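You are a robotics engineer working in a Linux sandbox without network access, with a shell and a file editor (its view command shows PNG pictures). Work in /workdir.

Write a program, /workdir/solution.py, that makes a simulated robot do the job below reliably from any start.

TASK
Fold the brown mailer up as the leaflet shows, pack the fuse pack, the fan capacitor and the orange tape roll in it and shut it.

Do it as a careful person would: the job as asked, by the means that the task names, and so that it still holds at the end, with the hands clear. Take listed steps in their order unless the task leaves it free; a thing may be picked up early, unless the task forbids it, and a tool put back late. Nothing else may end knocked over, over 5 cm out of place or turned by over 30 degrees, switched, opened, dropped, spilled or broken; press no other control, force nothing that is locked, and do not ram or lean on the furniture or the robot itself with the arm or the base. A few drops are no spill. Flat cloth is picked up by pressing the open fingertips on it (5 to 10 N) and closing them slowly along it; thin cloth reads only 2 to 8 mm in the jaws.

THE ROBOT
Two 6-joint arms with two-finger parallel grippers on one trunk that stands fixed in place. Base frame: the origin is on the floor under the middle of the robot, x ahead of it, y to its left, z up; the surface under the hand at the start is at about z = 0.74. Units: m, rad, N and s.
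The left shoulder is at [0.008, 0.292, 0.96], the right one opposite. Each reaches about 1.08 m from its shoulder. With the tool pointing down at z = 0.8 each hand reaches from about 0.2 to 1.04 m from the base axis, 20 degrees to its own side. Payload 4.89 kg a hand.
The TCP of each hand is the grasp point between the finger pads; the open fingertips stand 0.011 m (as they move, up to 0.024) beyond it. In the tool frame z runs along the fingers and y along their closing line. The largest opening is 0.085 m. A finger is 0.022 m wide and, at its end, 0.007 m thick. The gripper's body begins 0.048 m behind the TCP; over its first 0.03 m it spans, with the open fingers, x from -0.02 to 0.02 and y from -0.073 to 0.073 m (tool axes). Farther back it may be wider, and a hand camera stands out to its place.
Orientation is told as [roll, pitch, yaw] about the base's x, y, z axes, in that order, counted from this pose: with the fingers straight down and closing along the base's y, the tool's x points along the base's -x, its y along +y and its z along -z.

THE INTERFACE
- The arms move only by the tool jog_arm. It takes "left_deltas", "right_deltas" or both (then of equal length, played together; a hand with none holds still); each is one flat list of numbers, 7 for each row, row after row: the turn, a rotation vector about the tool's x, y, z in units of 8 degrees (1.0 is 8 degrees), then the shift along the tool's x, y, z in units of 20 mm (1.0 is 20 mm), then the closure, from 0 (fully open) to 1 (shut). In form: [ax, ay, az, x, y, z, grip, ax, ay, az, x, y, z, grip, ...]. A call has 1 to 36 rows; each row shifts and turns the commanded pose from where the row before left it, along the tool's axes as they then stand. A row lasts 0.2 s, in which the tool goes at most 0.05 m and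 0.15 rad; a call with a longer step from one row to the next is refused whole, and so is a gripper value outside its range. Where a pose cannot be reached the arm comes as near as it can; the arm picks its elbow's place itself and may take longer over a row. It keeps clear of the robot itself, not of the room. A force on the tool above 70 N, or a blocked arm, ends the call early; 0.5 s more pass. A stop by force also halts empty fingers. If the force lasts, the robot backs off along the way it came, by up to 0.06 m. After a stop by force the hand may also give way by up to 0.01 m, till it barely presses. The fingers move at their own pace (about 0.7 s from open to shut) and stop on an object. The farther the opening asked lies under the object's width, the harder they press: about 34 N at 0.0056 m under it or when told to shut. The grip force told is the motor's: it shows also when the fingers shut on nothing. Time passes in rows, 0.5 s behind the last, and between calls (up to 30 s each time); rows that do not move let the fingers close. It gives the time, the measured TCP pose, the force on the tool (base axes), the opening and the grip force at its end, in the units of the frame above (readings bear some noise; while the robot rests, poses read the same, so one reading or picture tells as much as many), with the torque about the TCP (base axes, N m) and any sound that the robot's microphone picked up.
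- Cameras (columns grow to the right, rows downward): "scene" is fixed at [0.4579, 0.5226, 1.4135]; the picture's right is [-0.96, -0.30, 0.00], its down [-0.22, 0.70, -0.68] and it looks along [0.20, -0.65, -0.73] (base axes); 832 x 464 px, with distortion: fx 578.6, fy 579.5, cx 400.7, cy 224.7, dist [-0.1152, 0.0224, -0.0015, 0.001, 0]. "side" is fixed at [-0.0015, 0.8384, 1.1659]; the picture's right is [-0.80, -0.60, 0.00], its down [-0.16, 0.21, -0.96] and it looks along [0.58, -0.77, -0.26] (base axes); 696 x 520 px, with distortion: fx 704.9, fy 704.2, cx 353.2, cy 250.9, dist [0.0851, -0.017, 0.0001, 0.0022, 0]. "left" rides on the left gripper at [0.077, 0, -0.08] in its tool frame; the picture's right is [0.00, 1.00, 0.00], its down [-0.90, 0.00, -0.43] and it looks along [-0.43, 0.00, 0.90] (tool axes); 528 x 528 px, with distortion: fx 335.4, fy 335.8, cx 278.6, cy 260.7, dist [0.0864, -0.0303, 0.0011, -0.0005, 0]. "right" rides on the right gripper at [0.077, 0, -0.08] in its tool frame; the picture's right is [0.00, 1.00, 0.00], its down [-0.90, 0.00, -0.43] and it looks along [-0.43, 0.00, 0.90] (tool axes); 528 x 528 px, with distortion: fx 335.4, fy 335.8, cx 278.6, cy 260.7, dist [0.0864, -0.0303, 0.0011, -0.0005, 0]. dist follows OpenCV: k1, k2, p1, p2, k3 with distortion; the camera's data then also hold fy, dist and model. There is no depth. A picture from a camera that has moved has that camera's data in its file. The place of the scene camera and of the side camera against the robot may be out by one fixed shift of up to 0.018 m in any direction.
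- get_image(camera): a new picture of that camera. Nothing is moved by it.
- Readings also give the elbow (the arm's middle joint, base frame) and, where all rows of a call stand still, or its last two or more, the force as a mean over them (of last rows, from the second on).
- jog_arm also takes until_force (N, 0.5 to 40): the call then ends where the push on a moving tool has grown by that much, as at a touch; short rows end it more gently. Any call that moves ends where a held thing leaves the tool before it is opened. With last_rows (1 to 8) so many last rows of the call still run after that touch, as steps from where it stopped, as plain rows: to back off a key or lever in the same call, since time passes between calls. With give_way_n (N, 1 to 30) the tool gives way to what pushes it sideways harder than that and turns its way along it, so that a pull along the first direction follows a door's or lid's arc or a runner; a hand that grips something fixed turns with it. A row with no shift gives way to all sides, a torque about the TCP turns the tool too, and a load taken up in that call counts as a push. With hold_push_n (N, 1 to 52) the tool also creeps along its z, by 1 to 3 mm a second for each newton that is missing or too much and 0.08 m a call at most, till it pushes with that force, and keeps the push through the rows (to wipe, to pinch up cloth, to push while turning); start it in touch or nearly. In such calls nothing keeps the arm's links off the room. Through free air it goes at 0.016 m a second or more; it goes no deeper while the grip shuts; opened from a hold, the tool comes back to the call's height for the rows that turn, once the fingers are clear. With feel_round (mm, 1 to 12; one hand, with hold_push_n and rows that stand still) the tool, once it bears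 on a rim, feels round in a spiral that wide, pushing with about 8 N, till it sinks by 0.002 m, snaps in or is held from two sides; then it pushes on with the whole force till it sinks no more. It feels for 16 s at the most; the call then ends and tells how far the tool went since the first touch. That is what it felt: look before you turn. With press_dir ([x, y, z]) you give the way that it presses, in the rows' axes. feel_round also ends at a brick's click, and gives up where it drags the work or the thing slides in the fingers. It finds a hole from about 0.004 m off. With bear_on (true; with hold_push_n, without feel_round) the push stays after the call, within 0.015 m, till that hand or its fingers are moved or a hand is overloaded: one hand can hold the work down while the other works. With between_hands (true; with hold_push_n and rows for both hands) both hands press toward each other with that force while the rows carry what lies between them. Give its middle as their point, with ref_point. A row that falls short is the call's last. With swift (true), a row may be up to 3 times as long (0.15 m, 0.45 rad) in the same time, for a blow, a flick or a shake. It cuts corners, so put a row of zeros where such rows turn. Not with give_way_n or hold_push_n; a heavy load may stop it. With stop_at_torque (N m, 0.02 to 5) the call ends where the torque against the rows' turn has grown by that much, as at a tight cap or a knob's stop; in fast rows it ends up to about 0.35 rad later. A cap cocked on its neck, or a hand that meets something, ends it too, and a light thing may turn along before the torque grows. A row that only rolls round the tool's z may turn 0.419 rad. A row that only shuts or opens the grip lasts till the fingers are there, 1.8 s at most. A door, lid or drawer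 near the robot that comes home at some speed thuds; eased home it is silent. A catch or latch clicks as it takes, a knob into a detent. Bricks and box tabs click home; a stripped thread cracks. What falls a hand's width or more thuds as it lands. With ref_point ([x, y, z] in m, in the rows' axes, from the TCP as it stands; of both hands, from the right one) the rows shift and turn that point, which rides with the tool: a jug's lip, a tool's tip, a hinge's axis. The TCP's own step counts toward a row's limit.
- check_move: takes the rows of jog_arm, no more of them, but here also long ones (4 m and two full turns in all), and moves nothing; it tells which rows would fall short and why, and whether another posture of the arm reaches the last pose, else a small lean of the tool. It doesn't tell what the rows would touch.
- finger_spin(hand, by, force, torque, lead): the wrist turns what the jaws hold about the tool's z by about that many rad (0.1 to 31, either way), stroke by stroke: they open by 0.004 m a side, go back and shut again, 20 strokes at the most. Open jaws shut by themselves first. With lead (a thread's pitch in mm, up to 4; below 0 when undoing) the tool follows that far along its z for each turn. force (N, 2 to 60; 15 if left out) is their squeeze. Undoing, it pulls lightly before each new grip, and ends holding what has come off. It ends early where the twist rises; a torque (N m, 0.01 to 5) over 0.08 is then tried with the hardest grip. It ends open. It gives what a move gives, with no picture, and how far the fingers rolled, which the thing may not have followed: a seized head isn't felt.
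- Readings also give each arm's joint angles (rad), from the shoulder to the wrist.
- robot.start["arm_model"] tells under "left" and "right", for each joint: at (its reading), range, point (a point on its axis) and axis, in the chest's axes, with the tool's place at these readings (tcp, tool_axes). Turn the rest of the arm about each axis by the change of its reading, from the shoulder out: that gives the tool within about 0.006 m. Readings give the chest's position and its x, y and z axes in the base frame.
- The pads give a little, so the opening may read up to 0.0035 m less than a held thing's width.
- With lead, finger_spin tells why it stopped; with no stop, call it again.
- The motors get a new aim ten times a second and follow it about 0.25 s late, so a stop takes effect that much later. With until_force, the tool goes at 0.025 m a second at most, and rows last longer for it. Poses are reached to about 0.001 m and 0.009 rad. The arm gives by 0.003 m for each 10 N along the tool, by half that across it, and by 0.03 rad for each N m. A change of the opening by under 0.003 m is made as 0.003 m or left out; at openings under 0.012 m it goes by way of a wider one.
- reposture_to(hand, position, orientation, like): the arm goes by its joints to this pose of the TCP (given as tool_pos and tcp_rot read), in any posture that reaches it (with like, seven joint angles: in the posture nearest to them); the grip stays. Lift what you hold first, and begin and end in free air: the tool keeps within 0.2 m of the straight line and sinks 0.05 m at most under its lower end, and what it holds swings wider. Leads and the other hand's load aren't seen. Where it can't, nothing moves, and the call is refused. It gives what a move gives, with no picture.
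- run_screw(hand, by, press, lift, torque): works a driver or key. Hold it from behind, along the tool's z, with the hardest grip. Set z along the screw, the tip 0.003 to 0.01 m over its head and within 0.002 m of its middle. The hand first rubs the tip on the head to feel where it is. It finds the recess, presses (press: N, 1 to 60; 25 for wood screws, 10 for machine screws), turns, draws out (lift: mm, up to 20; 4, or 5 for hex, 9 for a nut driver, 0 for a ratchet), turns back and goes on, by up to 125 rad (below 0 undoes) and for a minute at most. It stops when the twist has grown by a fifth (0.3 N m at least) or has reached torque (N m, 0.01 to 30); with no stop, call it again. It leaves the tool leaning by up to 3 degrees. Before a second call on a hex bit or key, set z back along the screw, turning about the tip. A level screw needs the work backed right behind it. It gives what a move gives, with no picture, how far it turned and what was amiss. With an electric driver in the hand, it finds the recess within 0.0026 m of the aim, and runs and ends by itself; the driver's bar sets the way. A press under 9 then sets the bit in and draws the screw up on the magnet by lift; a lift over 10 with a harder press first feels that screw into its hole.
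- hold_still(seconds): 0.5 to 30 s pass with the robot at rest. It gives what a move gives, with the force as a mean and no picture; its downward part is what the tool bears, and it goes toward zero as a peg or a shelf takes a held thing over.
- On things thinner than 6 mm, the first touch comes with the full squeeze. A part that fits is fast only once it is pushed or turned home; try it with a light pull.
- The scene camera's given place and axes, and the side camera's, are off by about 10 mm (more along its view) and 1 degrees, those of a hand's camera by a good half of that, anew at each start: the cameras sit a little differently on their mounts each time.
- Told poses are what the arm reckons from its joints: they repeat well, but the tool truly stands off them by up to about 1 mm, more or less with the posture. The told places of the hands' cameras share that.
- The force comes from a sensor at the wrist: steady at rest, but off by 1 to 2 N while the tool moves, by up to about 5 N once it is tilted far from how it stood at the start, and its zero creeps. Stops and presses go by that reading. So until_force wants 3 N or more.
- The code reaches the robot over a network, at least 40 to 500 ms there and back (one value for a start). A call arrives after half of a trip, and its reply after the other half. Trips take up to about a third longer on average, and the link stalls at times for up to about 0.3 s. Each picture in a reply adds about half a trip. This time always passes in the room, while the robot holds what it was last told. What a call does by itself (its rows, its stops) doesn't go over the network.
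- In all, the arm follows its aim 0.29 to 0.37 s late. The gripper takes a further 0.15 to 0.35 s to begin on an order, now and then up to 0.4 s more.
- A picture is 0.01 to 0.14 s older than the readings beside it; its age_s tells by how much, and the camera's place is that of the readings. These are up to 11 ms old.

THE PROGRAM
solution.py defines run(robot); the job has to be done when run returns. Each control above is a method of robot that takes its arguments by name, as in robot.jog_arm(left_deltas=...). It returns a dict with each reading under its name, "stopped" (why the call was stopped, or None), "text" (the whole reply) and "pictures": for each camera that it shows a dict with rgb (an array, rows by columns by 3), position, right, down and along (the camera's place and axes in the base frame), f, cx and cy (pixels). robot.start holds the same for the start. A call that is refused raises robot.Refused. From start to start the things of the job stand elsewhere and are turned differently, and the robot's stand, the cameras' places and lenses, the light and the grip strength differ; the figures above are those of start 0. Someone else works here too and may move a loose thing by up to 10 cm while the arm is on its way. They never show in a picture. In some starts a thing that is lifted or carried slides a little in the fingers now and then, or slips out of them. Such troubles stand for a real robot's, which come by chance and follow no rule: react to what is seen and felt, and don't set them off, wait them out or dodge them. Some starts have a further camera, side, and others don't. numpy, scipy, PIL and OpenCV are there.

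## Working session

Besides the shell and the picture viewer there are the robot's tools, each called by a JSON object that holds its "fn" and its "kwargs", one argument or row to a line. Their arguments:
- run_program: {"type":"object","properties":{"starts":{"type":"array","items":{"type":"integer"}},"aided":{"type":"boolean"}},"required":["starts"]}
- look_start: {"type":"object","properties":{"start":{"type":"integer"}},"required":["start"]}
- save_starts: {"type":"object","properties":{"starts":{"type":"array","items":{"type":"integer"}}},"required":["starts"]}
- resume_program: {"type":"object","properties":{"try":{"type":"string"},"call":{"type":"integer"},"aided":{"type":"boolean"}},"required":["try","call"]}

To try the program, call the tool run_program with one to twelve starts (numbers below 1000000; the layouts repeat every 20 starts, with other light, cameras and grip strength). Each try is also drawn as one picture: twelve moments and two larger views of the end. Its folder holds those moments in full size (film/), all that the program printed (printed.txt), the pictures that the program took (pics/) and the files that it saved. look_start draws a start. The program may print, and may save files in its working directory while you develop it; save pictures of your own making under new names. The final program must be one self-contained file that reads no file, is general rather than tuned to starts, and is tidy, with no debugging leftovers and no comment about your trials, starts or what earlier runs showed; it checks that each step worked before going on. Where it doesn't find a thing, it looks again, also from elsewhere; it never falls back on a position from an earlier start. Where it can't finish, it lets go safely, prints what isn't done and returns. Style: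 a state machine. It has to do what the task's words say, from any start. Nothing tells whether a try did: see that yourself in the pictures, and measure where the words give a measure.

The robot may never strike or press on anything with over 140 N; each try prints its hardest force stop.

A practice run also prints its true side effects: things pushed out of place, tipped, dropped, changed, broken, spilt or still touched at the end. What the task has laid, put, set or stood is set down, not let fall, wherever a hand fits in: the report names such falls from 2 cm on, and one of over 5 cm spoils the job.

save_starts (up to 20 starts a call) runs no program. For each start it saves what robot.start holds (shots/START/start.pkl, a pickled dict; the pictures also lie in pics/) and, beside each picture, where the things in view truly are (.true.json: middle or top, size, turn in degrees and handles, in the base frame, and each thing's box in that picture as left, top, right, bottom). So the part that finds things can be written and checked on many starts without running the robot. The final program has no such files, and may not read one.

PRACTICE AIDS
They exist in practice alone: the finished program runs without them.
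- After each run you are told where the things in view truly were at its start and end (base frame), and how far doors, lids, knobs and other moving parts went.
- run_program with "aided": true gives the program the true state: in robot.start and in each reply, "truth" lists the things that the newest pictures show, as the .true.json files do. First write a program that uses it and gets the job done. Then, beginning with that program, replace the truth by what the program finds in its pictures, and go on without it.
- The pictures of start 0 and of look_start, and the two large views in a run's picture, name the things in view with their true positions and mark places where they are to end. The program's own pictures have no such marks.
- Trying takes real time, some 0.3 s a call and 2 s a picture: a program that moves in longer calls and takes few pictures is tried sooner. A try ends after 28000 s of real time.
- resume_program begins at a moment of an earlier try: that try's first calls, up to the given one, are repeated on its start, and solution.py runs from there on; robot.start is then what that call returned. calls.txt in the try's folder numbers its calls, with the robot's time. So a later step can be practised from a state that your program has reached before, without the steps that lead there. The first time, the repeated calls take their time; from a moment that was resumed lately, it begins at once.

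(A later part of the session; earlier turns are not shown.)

View /workdir/v.png

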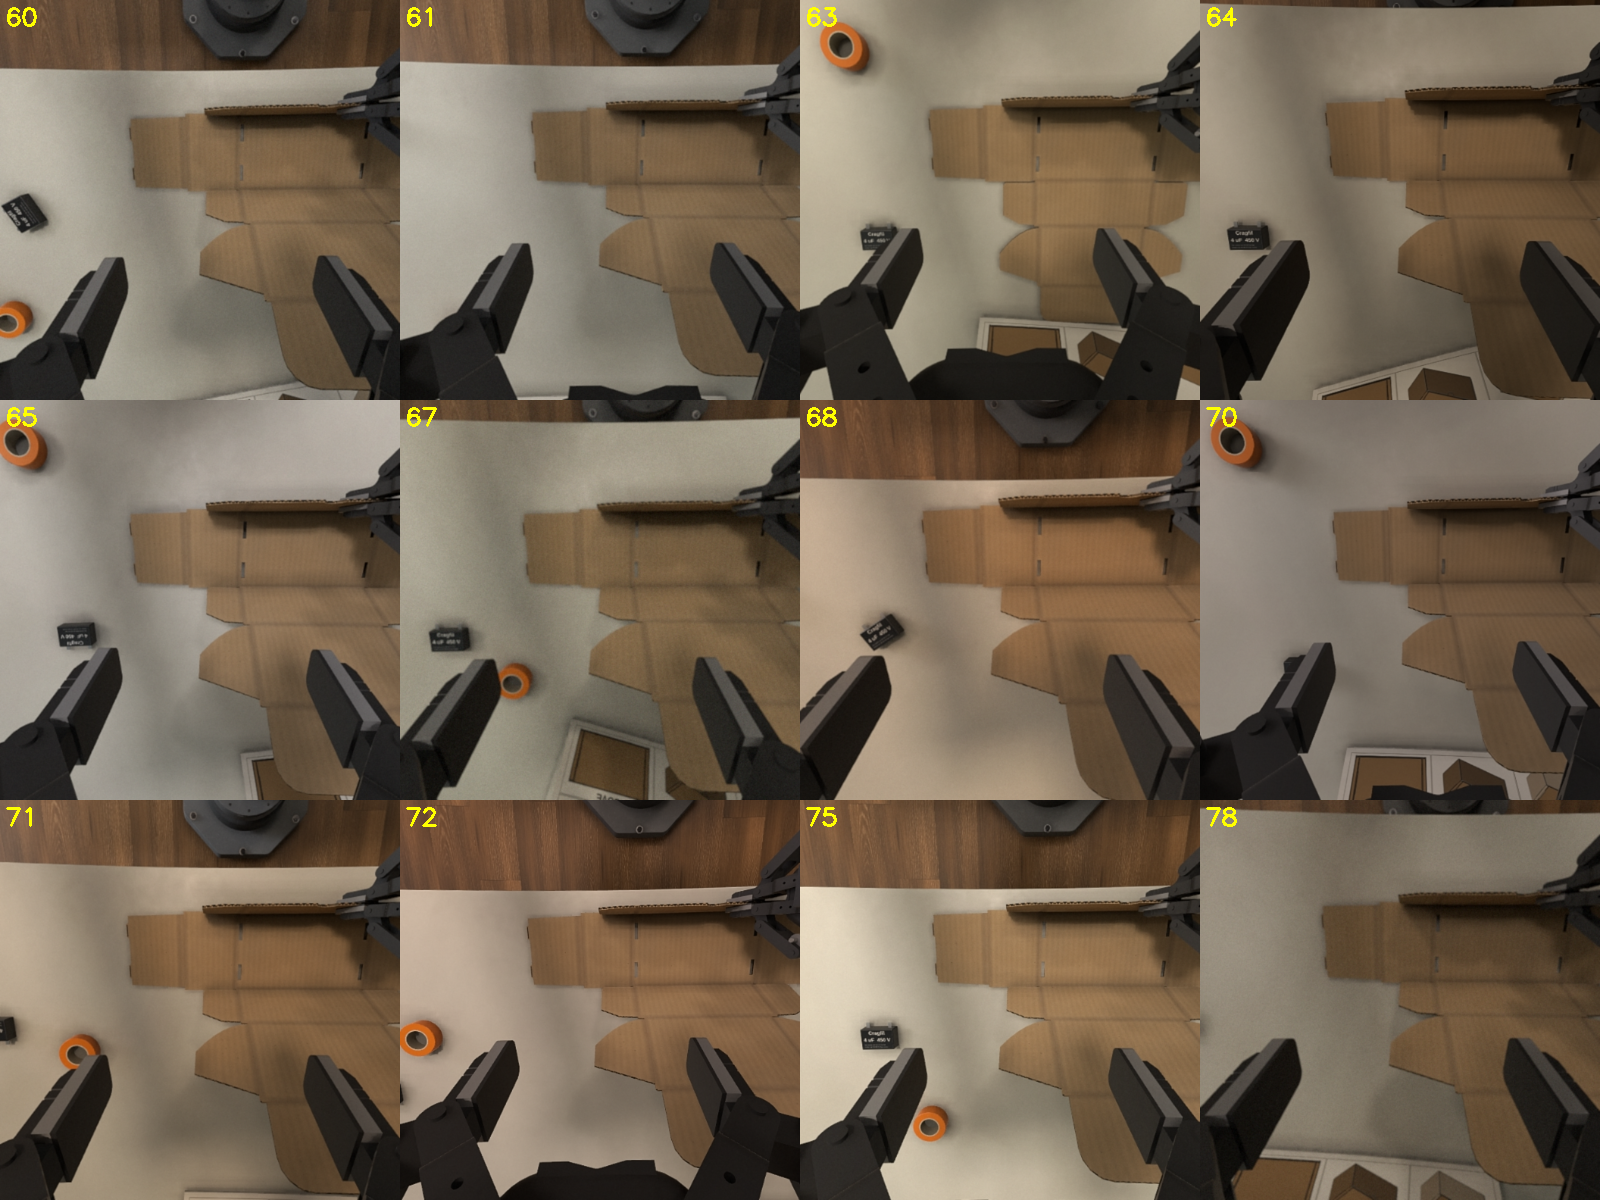

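```bash
cd /workdir; grep -E '^==|in hand|wing |TROUBLE|left the tool|inside' runs/051_start68/log.txt | cut -c1-170; echo; grep -h 'in hand' runs/051*/log.txt | awk '{print $3,$4,$(NF-1),$NF}' | sort | awk '{printf "%s; ", $0}'; echo; cat src/b_eyes.py
```

```text
== survey after call 0 box None edge None  {}  {} true 
== feel_table after call 6 box [689 -14 -117] edge [503 0 -1]  {'oran': '[649 -438 -46]', 'fuse': '[690 295 60]', 'fan ': '[709 -318 33]'}  {} true 
== survey after call 11 box [689 -14 -117] edge [503 0 -1]  {'oran': '[649 -438 -46]', 'fuse': '[690 295 60]', 'fan ': '[709 -318 33]'}  {} true 
== clear after call 17 box [689 -15 -117] edge [503 0 -1]  {'oran': '[648 -438 44]', 'fuse': '[690 295 59]', 'fan ': '[709 -318 33]'}  {} true 
== survey after call 39 box [689 -15 -117] edge [503 0 -1]  {'oran': '[660 -476 0]', 'fuse': '[724 332 0]', 'fan ': '[709 -318 33]'}  {} true 
== slide after call 45 box [689 -14 -117] edge [503 0 -1]  {'oran': '[654 -486 -46]', 'fuse': '[737 341 -1]', 'fan ': '[709 -318 33]'}  {} true 
== survey after call 48 box [689 -14 -117] edge [503 0 -1]  {'oran': '[654 -486 -46]', 'fuse': '[737 341 -1]', 'fan ': '[709 -318 33]'}  {} true 
== slide after call 54 box [599 -7 -96] edge [503 0 -1]  {'oran': '[661 -485 89]', 'fuse': '[737 341 -1]', 'fan ': '[710 -318 31]'}  {} true 
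== survey after call 57 box [599 -7 -96] edge [503 0 -1]  {'oran': '[661 -485 89]', 'fuse': '[737 341 -1]', 'fan ': '[710 -318 31]'}  {} true 
== measure after call 63 box [593 -13 -93] edge [503 0 -1]  {'oran': '[655 -486 44]', 'fuse': '[737 341 -1]', 'fan ': '[709 -318 33]'}  {} true 
== raise_walls after call 74 box [590 -23 -91] edge [500 0 0]  {'oran': '[655 -486 44]', 'fuse': '[737 341 -1]', 'fan ': '[709 -318 33]'}  {} true 
== check_place after call 91 box [587 0 -90] edge [500 0 0]  {'oran': '[655 -486 44]', 'fuse': '[737 341 -1]', 'fan ': '[709 -318 33]'}  {} true 
== crease_back_wall after call 94 box [587 0 -90] edge [500 0 0]  {'oran': '[655 -486 44]', 'fuse': '[737 341 -1]', 'fan ': '[709 -318 33]'}  {} true 
== right_ears after call 103 box [587 0 -90] edge [500 0 0]  {'oran': '[655 -486 44]', 'fuse': '[737 341 -1]', 'fan ': '[709 -318 33]'}  {} true 
== right_side after call 117 box [587 0 -90] edge [500 0 0]  {'oran': '[655 -486 44]', 'fuse': '[737 341 -1]', 'fan ': '[709 -318 33]'}  {} true 
== left_ears after call 134 box [587 0 -90] edge [500 0 0]  {'oran': '[655 -486 44]', 'fuse': '[737 341 -1]', 'fan ': '[709 -318 33]'}  {} true 
== left_side after call 147 box [587 0 -90] edge [500 0 0]  {'oran': '[655 -486 44]', 'fuse': '[737 341 -1]', 'fan ': '[709 -318 33]'}  {} true 
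== pack after call 167 box [587 0 -90] edge [500 0 0]  {'oran': '[655 -486 44]', 'fuse': '[737 341 -1]', 'fan ': '[709 -318 33]'}  {} true {}
inside []
in hand orange tape roll 422 1
== pack after call 200 box [588 1 -90] edge [500 0 0]  {'oran': '[660 -476 -45]', 'fuse': '[726 341 0]', 'fan ': '[709 -313 32]'} 63 {} true {}
inside ['orange tape roll']
220 put_in:1274 l[-132 -16 105]e[-125 -16 1]w65.1/0 F[0 -1 0][0 0 0]  heard: thud stopped in row 26 (left hand): the held thing left the tool; the commanded pose is now t
== pack after call 223 box [588 0 -90] edge [500 0 0]  {'fuse': '[726 341 0]', 'fan ': '[709 -313 32]'} 57 {} true {}
inside ['orange tape roll']
== pack after call 239 box [589 1 -90] edge [500 0 0]  {'fuse': '[569 160 0]', 'fan ': '[709 -313 34]'} 60 {} true {}
inside ['orange tape roll']
259 put_in:1274 l[-189 -20 77]e[-182 -20 -28]w64.9/0 F[0 -1 0][0 0 0]  stopped in row 10 (left hand): the held thing left the tool; the commanded pose is now the measured
== pack after call 262 box [588 0 -90] edge [500 0 0]  {'fuse': '[569 272 0]', 'fan ': '[709 -313 31]'} 60 {} true {}
inside ['orange tape roll']
== pack after call 278 box [588 1 -90] edge [500 0 0]  {'fuse': '[568 210 0]', 'fan ': '[709 -313 34]'} 62 {} true {}
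inside ['orange tape roll']
in hand fuse pack 396 0
== pack after call 306 box [588 0 -90] edge [500 0 0]  {'fuse': '[568 270 0]', 'fan ': '[709 -313 31]'} 62 {} true {}
inside ['fuse pack', 'orange tape roll']
in hand fan capacitor 399 -15
== pack after call 333 box [588 1 -90] edge [500 0 0]  {'fan ': '[708 -312 32]'} 52 {} true {}
inside ['fuse pack', 'orange tape roll']
in hand fan capacitor 407 -5
== pack after call 360 box [588 0 -90] edge [500 0 0]  {'fan ': '[566 -286 0]'} 58 {} true {}
inside ['fuse pack', 'orange tape roll', 'fan capacitor']
== wings after call 364 box [588 1 -90] edge [500 0 0]  {'fan ': '[566 -286 0]'} 65 {} true {}
wing 0.0
wing 0.0
== tuck after call 385 box [588 1 -90] edge [500 0 0]  {'fan ': '[566 -286 0]'} 65 {} true 
== shut after call 392 box [588 1 -90] edge [500 0 0]  {'fan ': '[566 -286 0]'} 65 {} true 
== check_lid after call 408 box [588 1 -90] edge [500 0 0]  {'fan ': '[566 -286 0]'} 65 {} true 
== end 412 

fan capacitor 321 57; fan capacitor 367 -5; fan capacitor 371 -5; fan capacitor 373 -3; fan capacitor 381 -3; fan capacitor 381 -5; fan capacitor 382 -4; fan capacitor 389 -5; fan capacitor 390 -5; fan capacitor 391 -22; fan capacitor 395 -3; fan capacitor 398 -1; fan capacitor 399 -15; fan capacitor 407 -5; fan capacitor 474 0; fuse pack 376 0; fuse pack 376 0; fuse pack 381 1; fuse pack 390 0; fuse pack 390 1; fuse pack 391 0; fuse pack 395 -1; fuse pack 396 0; fuse pack 397 1; fuse pack 399 1; fuse pack 402 0; fuse pack 412 -1; orange tape 373 0; orange tape 386 1; orange tape 395 0; orange tape 396 1; orange tape 403 1; orange tape 404 1; orange tape 405 2; orange tape 405 2; orange tape 414 1; orange tape 417 1; orange tape 417 2; orange tape 422 1; 


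# ---------------------------------------------------------------- the mailer and the things

HALF_OUTLINE = [(0, -127), (90, -127), (90, -124), (115, -124), (138, -112), (138, -57.5), (93, -57.5), (93, -54),
                (166, -54), (173, -49), (244, -49), (244, 49), (173, 49), (166, 54), (93, 54), (93, 57.5),
                (138, 57.5), (138, 112), (115, 124), (82, 128), (120, 145), (146, 174), (146, 203), (82, 225),
                (77, 232), (77, 280), (58, 298), (0, 298)]
BLANK = np.array(HALF_OUTLINE + [(-x, y) for x, y in HALF_OUTLINE[::-1]])


def edge_points(stretches, z):
    """Points and outward normals along straight stretches of an outline, given anticlockwise for X > 0."""
    points, normals = [], []
    for a, b in stretches:
        a, b = vec(*a, z), vec(*b, z)
        along = unit(b - a)
        for point in np.linspace(a, b, int(np.linalg.norm(b - a) / 5) + 2):
            for mirror in (1, -1):
                points.append(point * (mirror, 1, 1))
                normals.append(vec(mirror * along[1], -along[0], 0))
    return np.array(points), np.array(normals)


FLAP_STRETCHES = [((145, -55.4), (162, -55.4)), ((178, -51), (238, -48.5)), ((243.7, -11), (243.7, 11)),
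                  ((238, 48.5), (178, 51)), ((162, 55.4), (145, 55.4))]
FLAP_EDGES = edge_points(FLAP_STRETCHES, CARD)
BLANK_EDGES = edge_points(FLAP_STRETCHES + [
    ((16, -127), (84, -127)), ((139.4, -105), (139.4, -63)), ((139.4, 63), (139.4, 105)), ((146, 178), (146, 199)),
    ((140, 204.7), (92, 221.6)), ((77.4, 238), (77.4, 274)), ((52, 298), (2, 298))], CARD)
RIM_EDGES = tuple(np.vstack(parts) for parts in zip(edge_points([((94.3, -45), (94.3, 40))], 76),
                                                    edge_points([((16, -55.5), (84, -55.5))], 74.5)))
SHUT_BOX = np.array([(x, y, z) for x in (-95, 95) for y in (-56, 57) for z in (0, 77)])

THING_HEIGHT = 18
Thing = namedtuple('Thing', 'name colour across along')     # its size across the jaws and along them
FUSES = Thing('fuse pack', 'blue', 70, 45)
TAPE = Thing('orange tape roll', 'orange', 52, 52)
CAPACITOR = Thing('fan capacitor', 'black', 47, 35)
THINGS = (FUSES, TAPE, CAPACITOR)


# ---------------------------------------------------------------- pictures

class Shot:
    """A picture from a hand's camera. `redness` is log(red / green), `warmth` log(red / blue); the table has 0."""

    def __init__(self, picture, mount, table_z=TABLE_Z):
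        self.picture, self.mount, self.table_z = picture, mount, table_z
        rgb = cv2.GaussianBlur(picture['rgb'].astype(np.float32), (0, 0), 0.8) + 6
        self.light = rgb.mean(axis=2)
        self.tints = np.log(rgb[..., :1] / rgb[..., 1:])
        rows, columns = np.indices(self.light.shape) / self.light.shape[0]
        self.unhidden = ((rows < 0.56) | (abs(columns - 0.52) < 0.11) & (rows < 0.86)).astype(np.float32)
        if mount.white is None:
            mount.white = self.table_tint()
        self.redness, self.warmth = np.moveaxis(self.tints - mount.white, -1, 0).copy()

    def table_tint(self):
        x, y = np.meshgrid(np.arange(560, 800, 4), np.arange(-560, 560, 4))
        tints = np.dstack([self.sample(self.tints[..., k].copy(), np.dstack([x, y, 0 * x])) for k in (0, 1)])
        tints = tints[np.isfinite(tints[..., 0])]
        tint = np.percentile(tints, 20, axis=0)
        for _ in range(5):
            tint = np.median(tints[abs(tints[:, 1] - tint[1]) < 0.12], axis=0)
        return tint

    def camera(self, error=None):
        """Place and axes of the camera, corrected for how it sits on its mount."""
        error = self.mount.error if error is None else error
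        axes = np.column_stack([self.picture[name] for name in ('right', 'down', 'along')])
        place = np.array(self.picture['position']) * 1000 - vec(0, 0, self.table_z) + axes @ error[:3]
        return place, axes @ Rotation.from_rotvec(np.radians(error[3:])).as_matrix()

    def rays(self, points):
        place, axes = self.camera()
        return (points - place) @ axes

    def sample(self, image, points):
        """Values of an image at a 2-D array of world points; NaN where they are not in view."""
        x, y, z = np.moveaxis(self.rays(points), -1, 0)
        x, y = x / np.maximum(z, 1), y / np.maximum(z, 1)
        k1, k2, p1, p2, k3 = self.picture['dist']
        r2 = np.minimum(x * x + y * y, 2)
        scale = 1 + r2 * (k1 + r2 * (k2 + r2 * k3))
        u = self.picture['f'] * (x * scale + 2 * p1 * x * y + p2 * (r2 + 2 * x * x)) + self.picture['cx']
        v = self.picture['fy'] * (y * scale + 2 * p2 * x * y + p1 * (r2 + 2 * y * y)) + self.picture['cy']
        u, v = (np.clip(w, -9, 9999).astype(np.float32) for w in (u, v))
        seen = (cv2.remap(self.unhidden, u, v, cv2.INTER_LINEAR) > 0.99) & (z > 1)
        return np.where(seen, cv2.remap(image, u, v, cv2.INTER_LINEAR), np.nan)

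    def card_edges(self, frame, edges, reach):
        """Which of the model's edge points show a step from card to table nearby, and the rays to those steps."""
        points, normals = edges
        steps = np.arange(-reach - 4, reach + 4.01, 0.5)
        lines = frame.to_world(points[:, None] + steps[:, None] * normals[:, None])
        warmth, light = self.sample(self.warmth, lines), self.sample(self.light, lines)
        found, places = [], []
        for i in np.flatnonzero(np.isfinite(warmth).all(axis=1)):
            k = 8 + np.argmax((warmth[i, :-4] - warmth[i, 4:])[6:-6])
            inside, outside = warmth[i, k - 8:k - 4].mean(), warmth[i, k + 5:k + 9].mean()
            if inside - outside > 0.2 and abs(outside) < 0.22 and light[i, k + 8] > 0.75 * light[i, k - 8]:
                excess = ((warmth[i] - outside) * light[i])[k - 6:k + 7]
                share = np.clip(excess / max(excess[:2].mean(), 1), 0, 1)
                found.append(i)
                places.append(points[i] + (steps[k - 6] + 0.5 * (share.sum() - 0.5)) * normals[i])
        return np.array(found, int), self.rays(frame.to_world(np.reshape(places, (-1, 3))))

    def card_share(self, points):
        """The share of the points in view that show card."""
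        warmth = self.sample(self.warmth, points)
        return (warmth > 0.24).sum() / max(1, np.isfinite(warmth).sum())

    def shut_box(self, box, edge):
        """How much of the shut box's silhouette shows card, and the area of card that sticks out of it."""
        x, y = np.meshgrid(np.arange(-300, 300.0), np.arange(-200, 300.0))
        points = box.to_world(np.dstack([x, y, 0 * x]))
        place = box.to_local(self.camera()[0])
        shadow = place + (SHUT_BOX - place) * place[2] / (place[2] - SHUT_BOX[:, 2:])
        outside = np.ones(x.shape, np.uint8)
        cv2.fillConvexPoly(outside, cv2.convexHull(np.rint(shadow[:, :2] + (300, 200)).astype(np.int32)), 0)
        distance = cv2.distanceTransform(outside, cv2.DIST_L2, 5)
        warmth = self.sample(self.warmth, points)
        card = warmth > 0.24
        band = (distance > 8) & (distance < 40) & (edge.to_local(points)[..., 0] > 8)
        return card[(outside == 0) & np.isfinite(warmth)].mean(), int((card & band).sum())

    def coloured(self, colour):
        if colour == 'blue':
            return self.warmth < -0.45
        if colour == 'orange':
            return (self.redness > 0.36) & (self.warmth > 0.5) & (self.light > 0.33 * np.median(self.light))
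        small = cv2.resize(self.light, None, fx=0.25, fy=0.25, interpolation=cv2.INTER_AREA)
        around = cv2.resize(cv2.morphologyEx(small, cv2.MORPH_CLOSE, np.ones((35, 35))), self.light.shape[::-1])
        grey = cv2.morphologyEx((abs(self.warmth) < 0.3).astype(np.uint8), cv2.MORPH_OPEN, np.ones((5, 5)))
        return (self.light < 0.55 * around) & (grey > 0)

    def sightings(self, thing, frame, half_size, cell=1.0, floor=0):
        """Patches that could be the thing, within half_size of a frame, as (misfit, frame of the thing).

        A flat thing's footprint is what its silhouette covers both at the height of its foot and of its top.
        The thing's y axis runs across the jaws.
        """
        x, y = np.meshgrid(*(np.arange(-half, half + 0.1, cell) for half in half_size))
        mask = self.coloured(thing.colour).astype(np.float32)
        gap = cv2.getStructuringElement(cv2.MORPH_ELLIPSE, (2 * int(4 / cell) + 1,) * 2)
        layers, hidden = [], np.zeros(x.shape, bool)
        for z in (floor, floor + THING_HEIGHT):
            layer = self.sample(mask, frame.to_world(np.dstack([x, y, z + 0 * x])))
            hidden |= np.isnan(layer)
            layer = cv2.morphologyEx((layer > 0.5).astype(np.uint8), cv2.MORPH_CLOSE, gap)
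            outlines = cv2.findContours(layer, cv2.RETR_EXTERNAL, cv2.CHAIN_APPROX_NONE)[0]
            for outline in outlines:
                cv2.fillConvexPoly(layer, cv2.convexHull(outline), 1)
            layers.append(layer)
        footprints = cv2.morphologyEx(layers[0] & layers[1], cv2.MORPH_OPEN, gap)
        cut_off = cv2.dilate(hidden.astype(np.uint8), gap)
        found = []
        self.dbg = []  #DEV
        for outline in cv2.findContours(footprints, cv2.RETR_EXTERNAL, cv2.CHAIN_APPROX_NONE)[0]:
            (u, v), size, angle = cv2.minAreaRect(outline)
            size = (np.array(size) + 1) * cell
            if (size[0] > size[1]) != (thing.along > thing.across):
                size, angle = size[::-1], angle + 90
            misfit = abs(np.log(size / (thing.along, thing.across))).sum()
            misfit += 0.3 * cut_off[outline[:, 0, 1], outline[:, 0, 0]].any()
            centre = frame.to_world(vec(u * cell - half_size[0], v * cell - half_size[1], 0))
            place = Frame(centre[0], centre[1], wrap(frame.yaw + angle, 180))
            if misfit < 0.7:
                misfit += self.doubt(thing, place, floor)
            self.dbg.append((misfit, place, size, (0, 0, 0)))  #DEV
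            if misfit < 0.7:
                found.append((misfit, place))
        return found

    def far_edge(self, thing):
        """The row of the picture down to which a thing between the jaws reaches."""
        middle = int(self.picture['cx'])
        strip = self.coloured(thing.colour)[:int(0.9 * len(self.light)), middle - 10:middle + 10]
        return int(np.flatnonzero(strip.mean(axis=1) > 0.5).max(initial=0))

    def doubt(self, thing, place, floor):
        """A penalty for a patch on the table with little bare table round it, or a black one that is not dark."""
        x, y = np.meshgrid(np.linspace(-0.4, 0.4, 15) * thing.along, np.linspace(-0.4, 0.4, 15) * thing.across)
        top = place.to_world(np.dstack([x, y, floor + THING_HEIGHT + 0 * x]))
        angles, radii = np.meshgrid(np.arange(0, 360, 6), np.hypot(thing.along, thing.across) / 2 + vec(12, 18, 24))
        ring = place.to_world(np.dstack([radii * cos(angles), radii * sin(angles), floor + 0 * radii]))
        samples = (self.sample(image, points) for points in (top, ring) for image in (self.light, self.warmth))
        top_light, top_warmth, light, warmth = (values[np.isfinite(values)] for values in samples)
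        if not (light.size and top_light.size):
            return 1
        bright = np.percentile(light, 75)
        if thing.colour == 'black' and (abs(np.median(top_warmth)) > 0.2
                                        or np.percentile(top_light, 35) > (0.6 if floor else 0.46) * bright):
            return 1
        return 0 if floor else 0.7 * (1 - ((abs(warmth) < 0.22) & (light > 0.45 * bright)).mean())


class Mount:
    """What is learnt about a camera: its shift (mm) and turn (degrees) on the mount, and the table's tint."""
    SPREAD = vec(6, 6, 10, 0.6, 0.6, 0.6)

    def __init__(self):
        self.error = np.zeros(6)
        self.white = None


def fit_edges(shots, frame, edges, reaches=(14, 6, 3), calibrate=False):
    """Fit the box frame (and the cameras' mounts) to card edges. Gives the frame and how many points agree."""
    mounts = list(dict.fromkeys(shot.mount for shot in shots)) if calibrate else []
    agreeing = 0
    for reach in reaches:
        seen = [(shot, *shot.card_edges(frame, edges, reach)) for shot in shots]
        if sum(len(found) for _, found, _ in seen) < 12:
            return frame, 0

        def misfit(p):
            errors = dict(zip(mounts, p[3:].reshape(-1, 6)))
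            parts = []
            for shot, found, rays in seen:
                place, axes = shot.camera(errors.get(shot.mount))
                points, rays = edges[0][found], rays @ axes.T
                hits = place + rays * (points[:, 2:] - place[2]) / rays[:, 2:]
                parts.append(((Frame(*p[:3]).to_local(hits) - points) * edges[1][found]).sum(axis=1))
            priors = [error / Mount.SPREAD for error in errors.values()]
            return np.concatenate(parts + priors + [(p[:3] - frame) * 0.05])

        fit = least_squares(misfit, np.concatenate([frame] + [m.error for m in mounts]),
                            loss='soft_l1' if reach == reaches[0] else 'cauchy', f_scale=1.0)
        frame = Frame(*fit.x[:3])
        for mount, error in zip(mounts, fit.x[3:].reshape(-1, 6)):
            mount.error = error
        agreeing = int((abs(fit.fun[:-len(fit.x)]) < 2).sum())
    fit_edges.last = (seen, fit.fun)  #DEV
    return frame, agreeing


def search_rim(shot, guess):
    """The frame near `guess` at which most of the rim's edges are seen."""
    shifts = range(-120, 121, 20)
    frames = [Frame(guess.x + x, guess.y + y, guess.yaw + yaw) for x in shifts for y in shifts for yaw in (0, -15, 15)]
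    return fit_edges([shot], max(frames, key=lambda frame: len(shot.card_edges(frame, RIM_EDGES, 12)[0])), RIM_EDGES)[0]


class Plan:
    """The table from above, put together from several pictures. Rows run along x, columns along y."""
    CELL, X0, Y0, SHAPE = 4, 120, -900, (260, 450)

    def __init__(self, shots):
        self.x, self.y = np.indices(self.SHAPE) * self.CELL + vec(self.X0, self.Y0)[:, None, None]
        points = np.dstack([self.x, self.y, 0 * self.x])
        count, self.bare, self.card = (np.zeros(self.SHAPE, np.float32) for _ in range(3))
        for shot in shots:
            warmth, light = shot.sample(shot.warmth, points), shot.sample(shot.light, points)
            grey = abs(warmth) < 0.2
            count += np.isfinite(warmth)
            if grey.any():
                self.bare += grey & (light > 0.5 * np.median(light[grey]))
            self.card += (warmth > 0.24) & (warmth < 0.8)
        self.seen = count > 0
        self.bare /= np.maximum(count, 1)
        self.card /= np.maximum(count, 1)

    def cells(self, points):
        """(column, row) of world points."""
        return np.rint((np.asarray(points)[..., 1::-1] - (self.Y0, self.X0)) / self.CELL).astype(np.int32)

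    def draw(self, frame, corners, image):
        """Fill a polygon that is given in a frame."""
        cv2.fillPoly(image, [self.cells(frame.to_world(np.pad(corners, ((0, 0), (0, 1)))))], 1)

    def distance_from(self, mask):
        return cv2.distanceTransform((mask == 0).astype(np.uint8), cv2.DIST_L2, 5) * self.CELL

    def at(self, image, frame):
        column, row = np.clip(self.cells(frame.origin), 0, np.array(self.SHAPE[::-1]) - 1)
        return image[row, column]

    def near_edge(self):
        """A frame on the table's near edge, its x pointing into the table."""
        step = np.zeros(self.SHAPE, np.float32)
        step[2:-2] = (self.bare[4:] - self.bare[:-4]) * (self.seen[4:] & self.seen[:-4])
        step = cv2.blur(step, (1, 3))
        xs, ys = np.arange(220, 680, 1.0), np.arange(-560, 560, 8.0)
        best = (0, None)
        for yaw in np.arange(-20, 20.1, 0.25):
            rows = (xs[:, None] - ys * np.tan(np.radians(yaw)) - self.X0) / self.CELL
            columns = np.broadcast_to((ys - self.Y0) / self.CELL, rows.shape)
            score = cv2.remap(step, columns.astype(np.float32), rows.astype(np.float32), cv2.INTER_LINEAR).mean(axis=1)
            if score.max() > best[0]:
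                best = (score.max(), Frame(xs[score.argmax()], 0, yaw))
        return best[1] if best[0] > 0.2 else None

    def sides(self, edge):
        """The y of the table's right and left edge."""
        bare = self.bare[(self.x[:, 0] > edge.x + 20) & (self.x[:, 0] < edge.x + 300)].mean(axis=0) > 0.6
        wide = np.convolve(bare, np.ones(9), 'same') > 8
        return (self.y[0, wide].min() - 16, self.y[0, wide].max() + 16) if wide.any() else (0, 0)

    def blank(self, edge):
        """Rough frame of the flat mailer, by matching its outline against the card seen on the table."""
        on_table = edge.to_local(np.dstack([self.x, self.y, 0 * self.x]))[..., 0] > 6
        radius = 84
        evidence = np.pad(((self.card - self.bare) * on_table).astype(np.float32), radius)
        best = (0, None)
        for yaw in range(-180, 180, 4):
            corners = BLANK @ turn('z', yaw)[:2, :2].T
            shape = np.zeros((2 * radius + 1,) * 2, np.float32)
            cv2.fillPoly(shape, [np.rint(corners[:, ::-1] / self.CELL + radius).astype(np.int32)], 1)
            pattern = 2 * shape - cv2.dilate(shape, np.ones((15, 15), np.uint8))
            score = cv2.matchTemplate(evidence, pattern, cv2.TM_CCORR) / abs(pattern).sum()
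            cell = np.unravel_index(score.argmax(), score.shape)
            if score[cell] > best[0]:
                best = (score[cell], Frame(self.x[cell], self.y[cell], yaw))
        self.score = best[0]  #DEV
        return best[1] if best[0] > 0.45 else None
```

```bash
cd /workdir; sed -n '/^== pack after call 200/,/^== wings/p' runs/051_start68/log.txt | grep -vE 'scan:|pic |look_into|sides|pack:' | cut -c1-190; grep -l 'capacitor 321 57\|capacitor 391 -22\|capacitor 474' runs/051*/log.txt
```

```text
== pack after call 200 box [588 1 -90] edge [500 0 0]  {'oran': '[660 -476 -45]', 'fuse': '[726 341 0]', 'fan ': '[709 -313 32]'} 63 {} true {}
inside ['orange tape roll']
212 pick:989 l[727 342 115]e[1 1 0]w85.3/0 F[0 0 1][0 0 0]  
214 pick:996 l[726 341 34]e[0 0 0]w85.3/0 F[-1 0 0][0 0 0]  
215 pick:997 l[726 341 8]e[0 0 0]w85.3/0 F[-2 0 0][0 0 0]  
216 pick:999 l[727 341 3]e[0 0 0]w69.5/3 F[-1 0 1][0 0 0]  
217 pick:999 l[727 341 3]e[0 0 0]w69.3/8 F[-2 0 1][0 0 0]  
219 put_in:1268 l[726 342 18]e[0 1 0]w69.3/8 F[-2 0 -1][0 0 0]  
220 put_in:1274 l[-132 -16 105]e[-125 -16 1]w65.1/0 F[0 -1 0][0 0 0]  heard: thud stopped in row 26 (left hand): the held thing left the tool; the commanded pose is now the measured one
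221 put_in:1277 l[-132 -15 130]e[0 0 0]w65.1/0 F[0 -1 0][0 0 0]  
222 put_in:1278 l[-250 -40 200]e[0 0 0]w65.1/0 F[0 -2 0][0 0 0]  
== pack after call 223 box [588 0 -90] edge [500 0 0]  {'fuse': '[726 341 0]', 'fan ': '[709 -313 32]'} 57 {} true {}
inside ['orange tape roll']
235 drag_clear:1253 l[-161 -19 33]e[-1 0 0]w0.0/20 F[-2 -1 1][0 0 0]  
236 drag_clear:1254 l[-161 -19 20]e[-1 1 12]w0.0/20 F[-2 -1 2][1 0 0]  stopped in row 7 (left hand): TOUCH
237 drag_clear:1256 l[-270 -19 20]e[1 0 1]w0.0/20 F[1 -1 7][1 -1 -1]  
238 drag_clear:1257 l[-271 -19 120]e[0 -1 0]w0.0/20 F[-2 -1 1][1 0 0]  
== pack after call 239 box [589 1 -90] edge [500 0 0]  {'fuse': '[569 160 0]', 'fan ': '[709 -313 34]'} 60 {} true {}
inside ['orange tape roll']
251 pick:989 l[568 271 115]e[0 0 0]w85.3/0 F[0 0 0][0 0 0]  
253 pick:996 l[570 273 34]e[0 1 0]w85.3/0 F[-1 0 0][0 0 0]  
254 pick:997 l[569 272 8]e[0 0 0]w84.8/0 F[-2 0 1][0 0 0]  
255 pick:999 l[571 272 3]e[0 0 0]w69.5/4 F[-2 0 1][0 0 0]  
256 pick:999 l[571 272 3]e[0 0 0]w69.3/9 F[-2 0 2][0 0 0]  
258 put_in:1268 l[569 272 18]e[0 0 0]w69.3/9 F[-1 0 -1][0 0 0]  
259 put_in:1274 l[-189 -20 77]e[-182 -20 -28]w64.9/0 F[0 -1 0][0 0 0]  stopped in row 10 (left hand): the held thing left the tool; the commanded pose is now the measured one
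260 put_in:1277 l[-189 -19 130]e[0 0 0]w64.9/0 F[0 -1 0][0 0 0]  
261 put_in:1278 l[-250 -40 200]e[0 0 0]w64.9/0 F[0 -2 0][0 1 0]  
== pack after call 262 box [588 0 -90] edge [500 0 0]  {'fuse': '[569 272 0]', 'fan ': '[709 -313 31]'} 60 {} true {}
inside ['orange tape roll']
274 drag_clear:1253 l[-210 -19 32]e[0 0 -1]w0.0/19 F[-2 -1 1][0 0 0]  
275 drag_clear:1254 l[-210 -19 20]e[0 0 12]w0.0/18 F[-2 0 2][0 1 0]  stopped in row 7 (left hand): TOUCH
276 drag_clear:1256 l[-270 -19 20]e[0 -1 2]w0.0/19 F[0 -1 4][0 1 0]  
277 drag_clear:1257 l[-270 -20 121]e[0 -1 0]w0.0/19 F[-2 -1 0][0 1 0]  
== pack after call 278 box [588 1 -90] edge [500 0 0]  {'fuse': '[568 210 0]', 'fan ': '[709 -313 34]'} 62 {} true {}
inside ['orange tape roll']
290 pick:989 l[567 271 115]e[0 0 0]w85.3/0 F[0 0 0][0 0 0]  
292 pick:996 l[568 271 34]e[0 1 0]w85.3/0 F[-1 0 1][0 0 0]  
293 pick:997 l[567 270 8]e[-1 0 0]w85.3/0 F[-1 0 0][0 0 0]  
294 pick:999 l[569 270 2]e[0 0 0]w69.9/3 F[-1 0 1][0 0 0]  
295 pick:999 l[569 270 3]e[0 0 0]w69.5/10 F[-1 0 1][0 0 0]  
297 put_in:1268 l[568 270 17]e[0 0 -1]w69.5/10 F[-1 0 0][0 0 0]  
298 put_in:1274 l[-6 -1 102]e[1 -1 -2]w69.5/10 F[0 -2 0][0 0 0]  
in hand fuse pack 396 0
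300 lower_in:1290 l[-8 24 36]e[-1 0 0]w69.5/11 F[0 -1 0][0 0 0]  
301 set_down:1023 l[-8 25 11]e[-1 -1 2]w69.5/10 F[0 -1 0][0 0 0]  stopped in row 7 (left hand): TOUCH
302 set_down:1024 l[-8 27 6]e[0 0 0]w76.9/0 F[0 -2 1][0 0 0]  
303 lower_in:1296 l[-7 0 125]e[0 0 0]w76.9/0 F[0 -1 0][0 0 -1]  
304 put_in:1277 l[-7 0 130]e[0 0 0]w76.9/0 F[-1 -1 0][0 1 0]  
305 put_in:1278 l[-250 -40 200]e[0 0 0]w76.9/0 F[0 -1 0][0 0 -1]  
== pack after call 306 box [588 0 -90] edge [500 0 0]  {'fuse': '[568 270 0]', 'fan ': '[709 -313 31]'} 62 {} true {}
inside ['fuse pack', 'orange tape roll']
318 pick:989 r[709 -314 115]e[0 0 0]w84.8/0 F[-1 0 0][0 0 0]  
320 pick:996 r[708 -313 31]e[0 0 0]w76.9/0 F[0 0 0][0 0 0]  
321 pick:997 r[708 -312 5]e[0 0 0]w76.9/0 F[0 1 0][1 0 0]  
322 pick:999 r[708 -312 3]e[0 0 0]w47.3/18 F[0 0 0][0 0 0]  
324 put_in:1268 r[707 -312 15]e[-1 0 0]w47.3/18 F[0 0 0][0 0 -1]  
326 put_in:1274 r[-20 -22 101]e[-1 -1 0]w47.3/18 F[0 0 1][0 0 -1]  
in hand fan capacitor 399 -15
328 take_back:1302 r[291 -20 35]e[1 0 0]w47.3/18 F[0 0 0][0 0 -1]  
329 set_down:1023 r[290 -20 5]e[0 0 2]w47.3/18 F[0 0 0][0 0 0]  stopped in row 9 (right hand): TOUCH
330 set_down:1024 r[290 -20 3]e[0 0 0]w71.2/0 F[0 0 1][0 0 0]  
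331 put_in:1277 r[291 -20 130]e[0 0 0]w71.2/0 F[0 0 1][0 1 0]  
332 put_in:1278 r[251 -40 200]e[1 0 0]w71.2/0 F[0 0 0][1 0 0]  
== pack after call 333 box [588 1 -90] edge [500 0 0]  {'fan ': '[708 -312 32]'} 52 {} true {}
inside ['fuse pack', 'orange tape roll']
345 pick:989 r[570 -289 115]e[0 0 0]w85.3/0 F[0 0 0][0 0 0]  
347 pick:996 r[566 -286 31]e[0 0 0]w77.3/0 F[0 0 1][1 0 0]  
348 pick:997 r[566 -286 4]e[0 0 -1]w77.3/0 F[0 0 1][1 0 0]  
349 pick:999 r[566 -286 2]e[0 0 0]w47.3/18 F[0 0 0][1 0 0]  
351 put_in:1268 r[566 -286 15]e[0 0 0]w47.3/18 F[0 0 1][0 0 -1]  
352 put_in:1274 r[-19 -20 101]e[0 1 0]w47.3/18 F[0 0 0][0 1 -1]  
in hand fan capacitor 407 -5
354 lower_in:1290 r[-19 -23 32]e[0 0 -1]w47.3/19 F[0 0 0][0 0 -1]  
355 set_down:1023 r[-19 -21 7]e[0 0 1]w47.3/18 F[0 -1 0][0 0 0]  stopped in row 7 (right hand): TOUCH
356 set_down:1024 r[-19 -21 5]e[0 0 0]w54.0/0 F[0 -1 1][0 1 0]  
357 lower_in:1296 r[-19 -21 125]e[0 0 0]w54.0/0 F[0 0 1][0 1 0]  
358 put_in:1277 r[-19 -20 130]e[0 1 0]w54.0/0 F[0 0 1][0 0 0]  
359 put_in:1278 r[249 -39 202]e[-1 1 2]w54.0/0 F[0 -1 0][0 1 -1]  
== pack after call 360 box [588 0 -90] edge [500 0 0]  {'fan ': '[566 -286 0]'} 58 {} true {}
inside ['fuse pack', 'orange tape roll', 'fan capacitor']
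== wings after call 364 box [588 1 -90] edge [500 0 0]  {'fan ': '[566 -286 0]'} 65 {} true {}
runs/051_start63/log.txt
runs/051_start71/log.txt
runs/051_start75/log.txt
```

```bash
cd /workdir; for r in runs/04[4-9]* runs/05*; do echo -n "$r: "; grep -E 'put_in:.* [lr]\[[-0-9]+ [-0-9]+ (1[0-9]|2[0-9]|3[0-9])\]e' $r/log.txt | grep -oE 'w[0-9.]+/[0-9]+' | tr '\n' ' '; echo " drops $(grep -c 'put_in.*left the tool' $r/log.txt) $(grep -c 'set_aside.*left the tool' $r/log.txt)"; done; for s in 63 71 75; do grep -B3 -A3 -E 'capacitor (321|391|474) ' runs/051_start$s/log.txt | cut -c1-140; done
```

```text
runs/044_start1:  drops 0 0
runs/045_start10: w50.0/20 w69.1/13 w47.3/21  drops 0 0
runs/045_start12: w52.0/21 w68.8/17 w46.8/20  drops 0 0
runs/045_start14: w52.0/16 w69.2/17 w46.8/21  drops 0 0
runs/045_start17:  drops 0 0
runs/046_start22: w51.4/17 w50.0/18 w68.9/19 w46.9/18  drops 1 0
runs/046_start26: w50.2/20 w69.2/12 w69.2/12 w47.1/20  drops 0 0
runs/046_start29: w51.5/17 w69.2/12 w46.7/17  drops 0 0
runs/046_start36: w52.1/18 w69.6/9 w46.9/18  drops 0 0
runs/046_start37: w50.8/22 w69.6/7 w46.8/21  drops 0 0
runs/046_start39: w51.2/18 w69.6/7 w46.8/18  drops 0 0
runs/047_start22: w46.9/18 w45.5/0 w46.9/18  drops 1 0
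runs/048_start41: w51.2/17  drops 0 0
runs/048_start42: w51.6/28  drops 0 0
runs/048_start44: w50.4/17  drops 0 0
runs/048_start46: w50.3/17  drops 0 0
runs/048_start49: w52.1/17  drops 0 0
runs/048_start51: w51.2/15  drops 0 0
runs/048_start56: w51.9/21  drops 0 0
runs/048_start57: w51.6/17  drops 0 0
runs/049_start62: w51.5/19 w69.2/8 w47.3/19  drops 0 0
runs/050_start62:  drops 0 0
runs/051_start60: w52.0/20 w69.2/11 w46.7/20  drops 0 0
runs/051_start61: w51.1/17 w69.2/12 w46.7/18  drops 0 0
runs/051_start63: w50.4/16 w68.8/14 w47.2/18  drops 0 0
runs/051_start64: w50.8/17 w69.2/13 w46.8/17  drops 0 0
runs/051_start65: w50.4/21 w69.1/11 w47.2/20  drops 0 0
runs/051_start67: w51.6/18 w68.4/18 w46.8/17  drops 0 0
runs/051_start68: w50.0/19 w69.3/8 w69.3/9 w69.5/10 w47.3/18 w47.3/18  drops 2 0
runs/051_start70: w50.0/17 w70.0/7 w47.2/17  drops 0 0
runs/051_start71: w51.2/17 w69.6/6 w46.7/18 w46.7/17  drops 0 0
runs/051_start72: w52.0/19 w69.2/14 w46.8/18  drops 0 0
runs/051_start75: w52.1/18 w69.1/16 w47.3/18 w46.7/18  drops 0 0
runs/051_start78: w50.3/21 w69.2/17 w46.7/17  drops 0 0
247 put_in:1268 r[704 -331 15]e[0 -1 0]w47.2/18 F[0 0 0][0 0 -1]  
248 put_in:1274 r[-19 -21 102]e[0 0 1]w47.2/18 F[0 1 0][0 0 -1]  
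249 pic right
in hand fan capacitor 474 0
250 lower_in:1290 r[-19 -23 33]e[0 0 0]w47.2/17 F[0 0 1][0 0 -1]  
251 set_down:1023 r[-19 -21 13]e[0 0 7]w46.8/17 F[0 0 0][0 0 -1]  stopped in row 7 (right hand): TOUCH
252 set_down:1024 r[-19 -21 11]e[0 0 0]w54.0/0 F[0 0 0][0 0 -1]  
251 put_in:1268 r[675 -437 15]e[0 0 0]w46.7/18 F[0 -1 0][0 0 -1]  
253 put_in:1274 r[-20 -21 101]e[-1 0 0]w46.7/19 F[1 0 0][-1 0 -1]  
254 pic right
in hand fan capacitor 391 -22
255 take_back:1302 r[290 -20 36]e[0 0 1]w46.7/20 F[0 0 0][-1 0 0]  
256 set_down:1023 r[290 -20 15]e[0 0 12]w46.7/20 F[1 1 0][-1 0 1]  stopped in row 8 (right hand): TOUCH
257 set_down:1024 r[290 -20 13]e[0 0 0]w71.2/0 F[1 1 0][-1 0 0]  
245 put_in:1268 r[766 -334 15]e[0 -1 0]w47.3/18 F[-1 1 0][0 0 -1]  
246 put_in:1274 r[-19 -21 101]e[0 0 0]w47.3/17 F[0 0 0][1 0 -1]  
247 pic right
in hand fan capacitor 321 57
248 take_back:1302 r[291 -20 35]e[1 0 0]w47.3/18 F[-1 -1 0][0 1 0]  
249 set_down:1023 r[289 -20 5]e[-1 0 2]w47.3/17 F[0 -1 0][0 0 0]  stopped in row 8 (right hand): TOUCH
250 set_down:1024 r[289 -20 3]e[0 0 0]w71.3/0 F[0 -1 0][0 0 0]  
```

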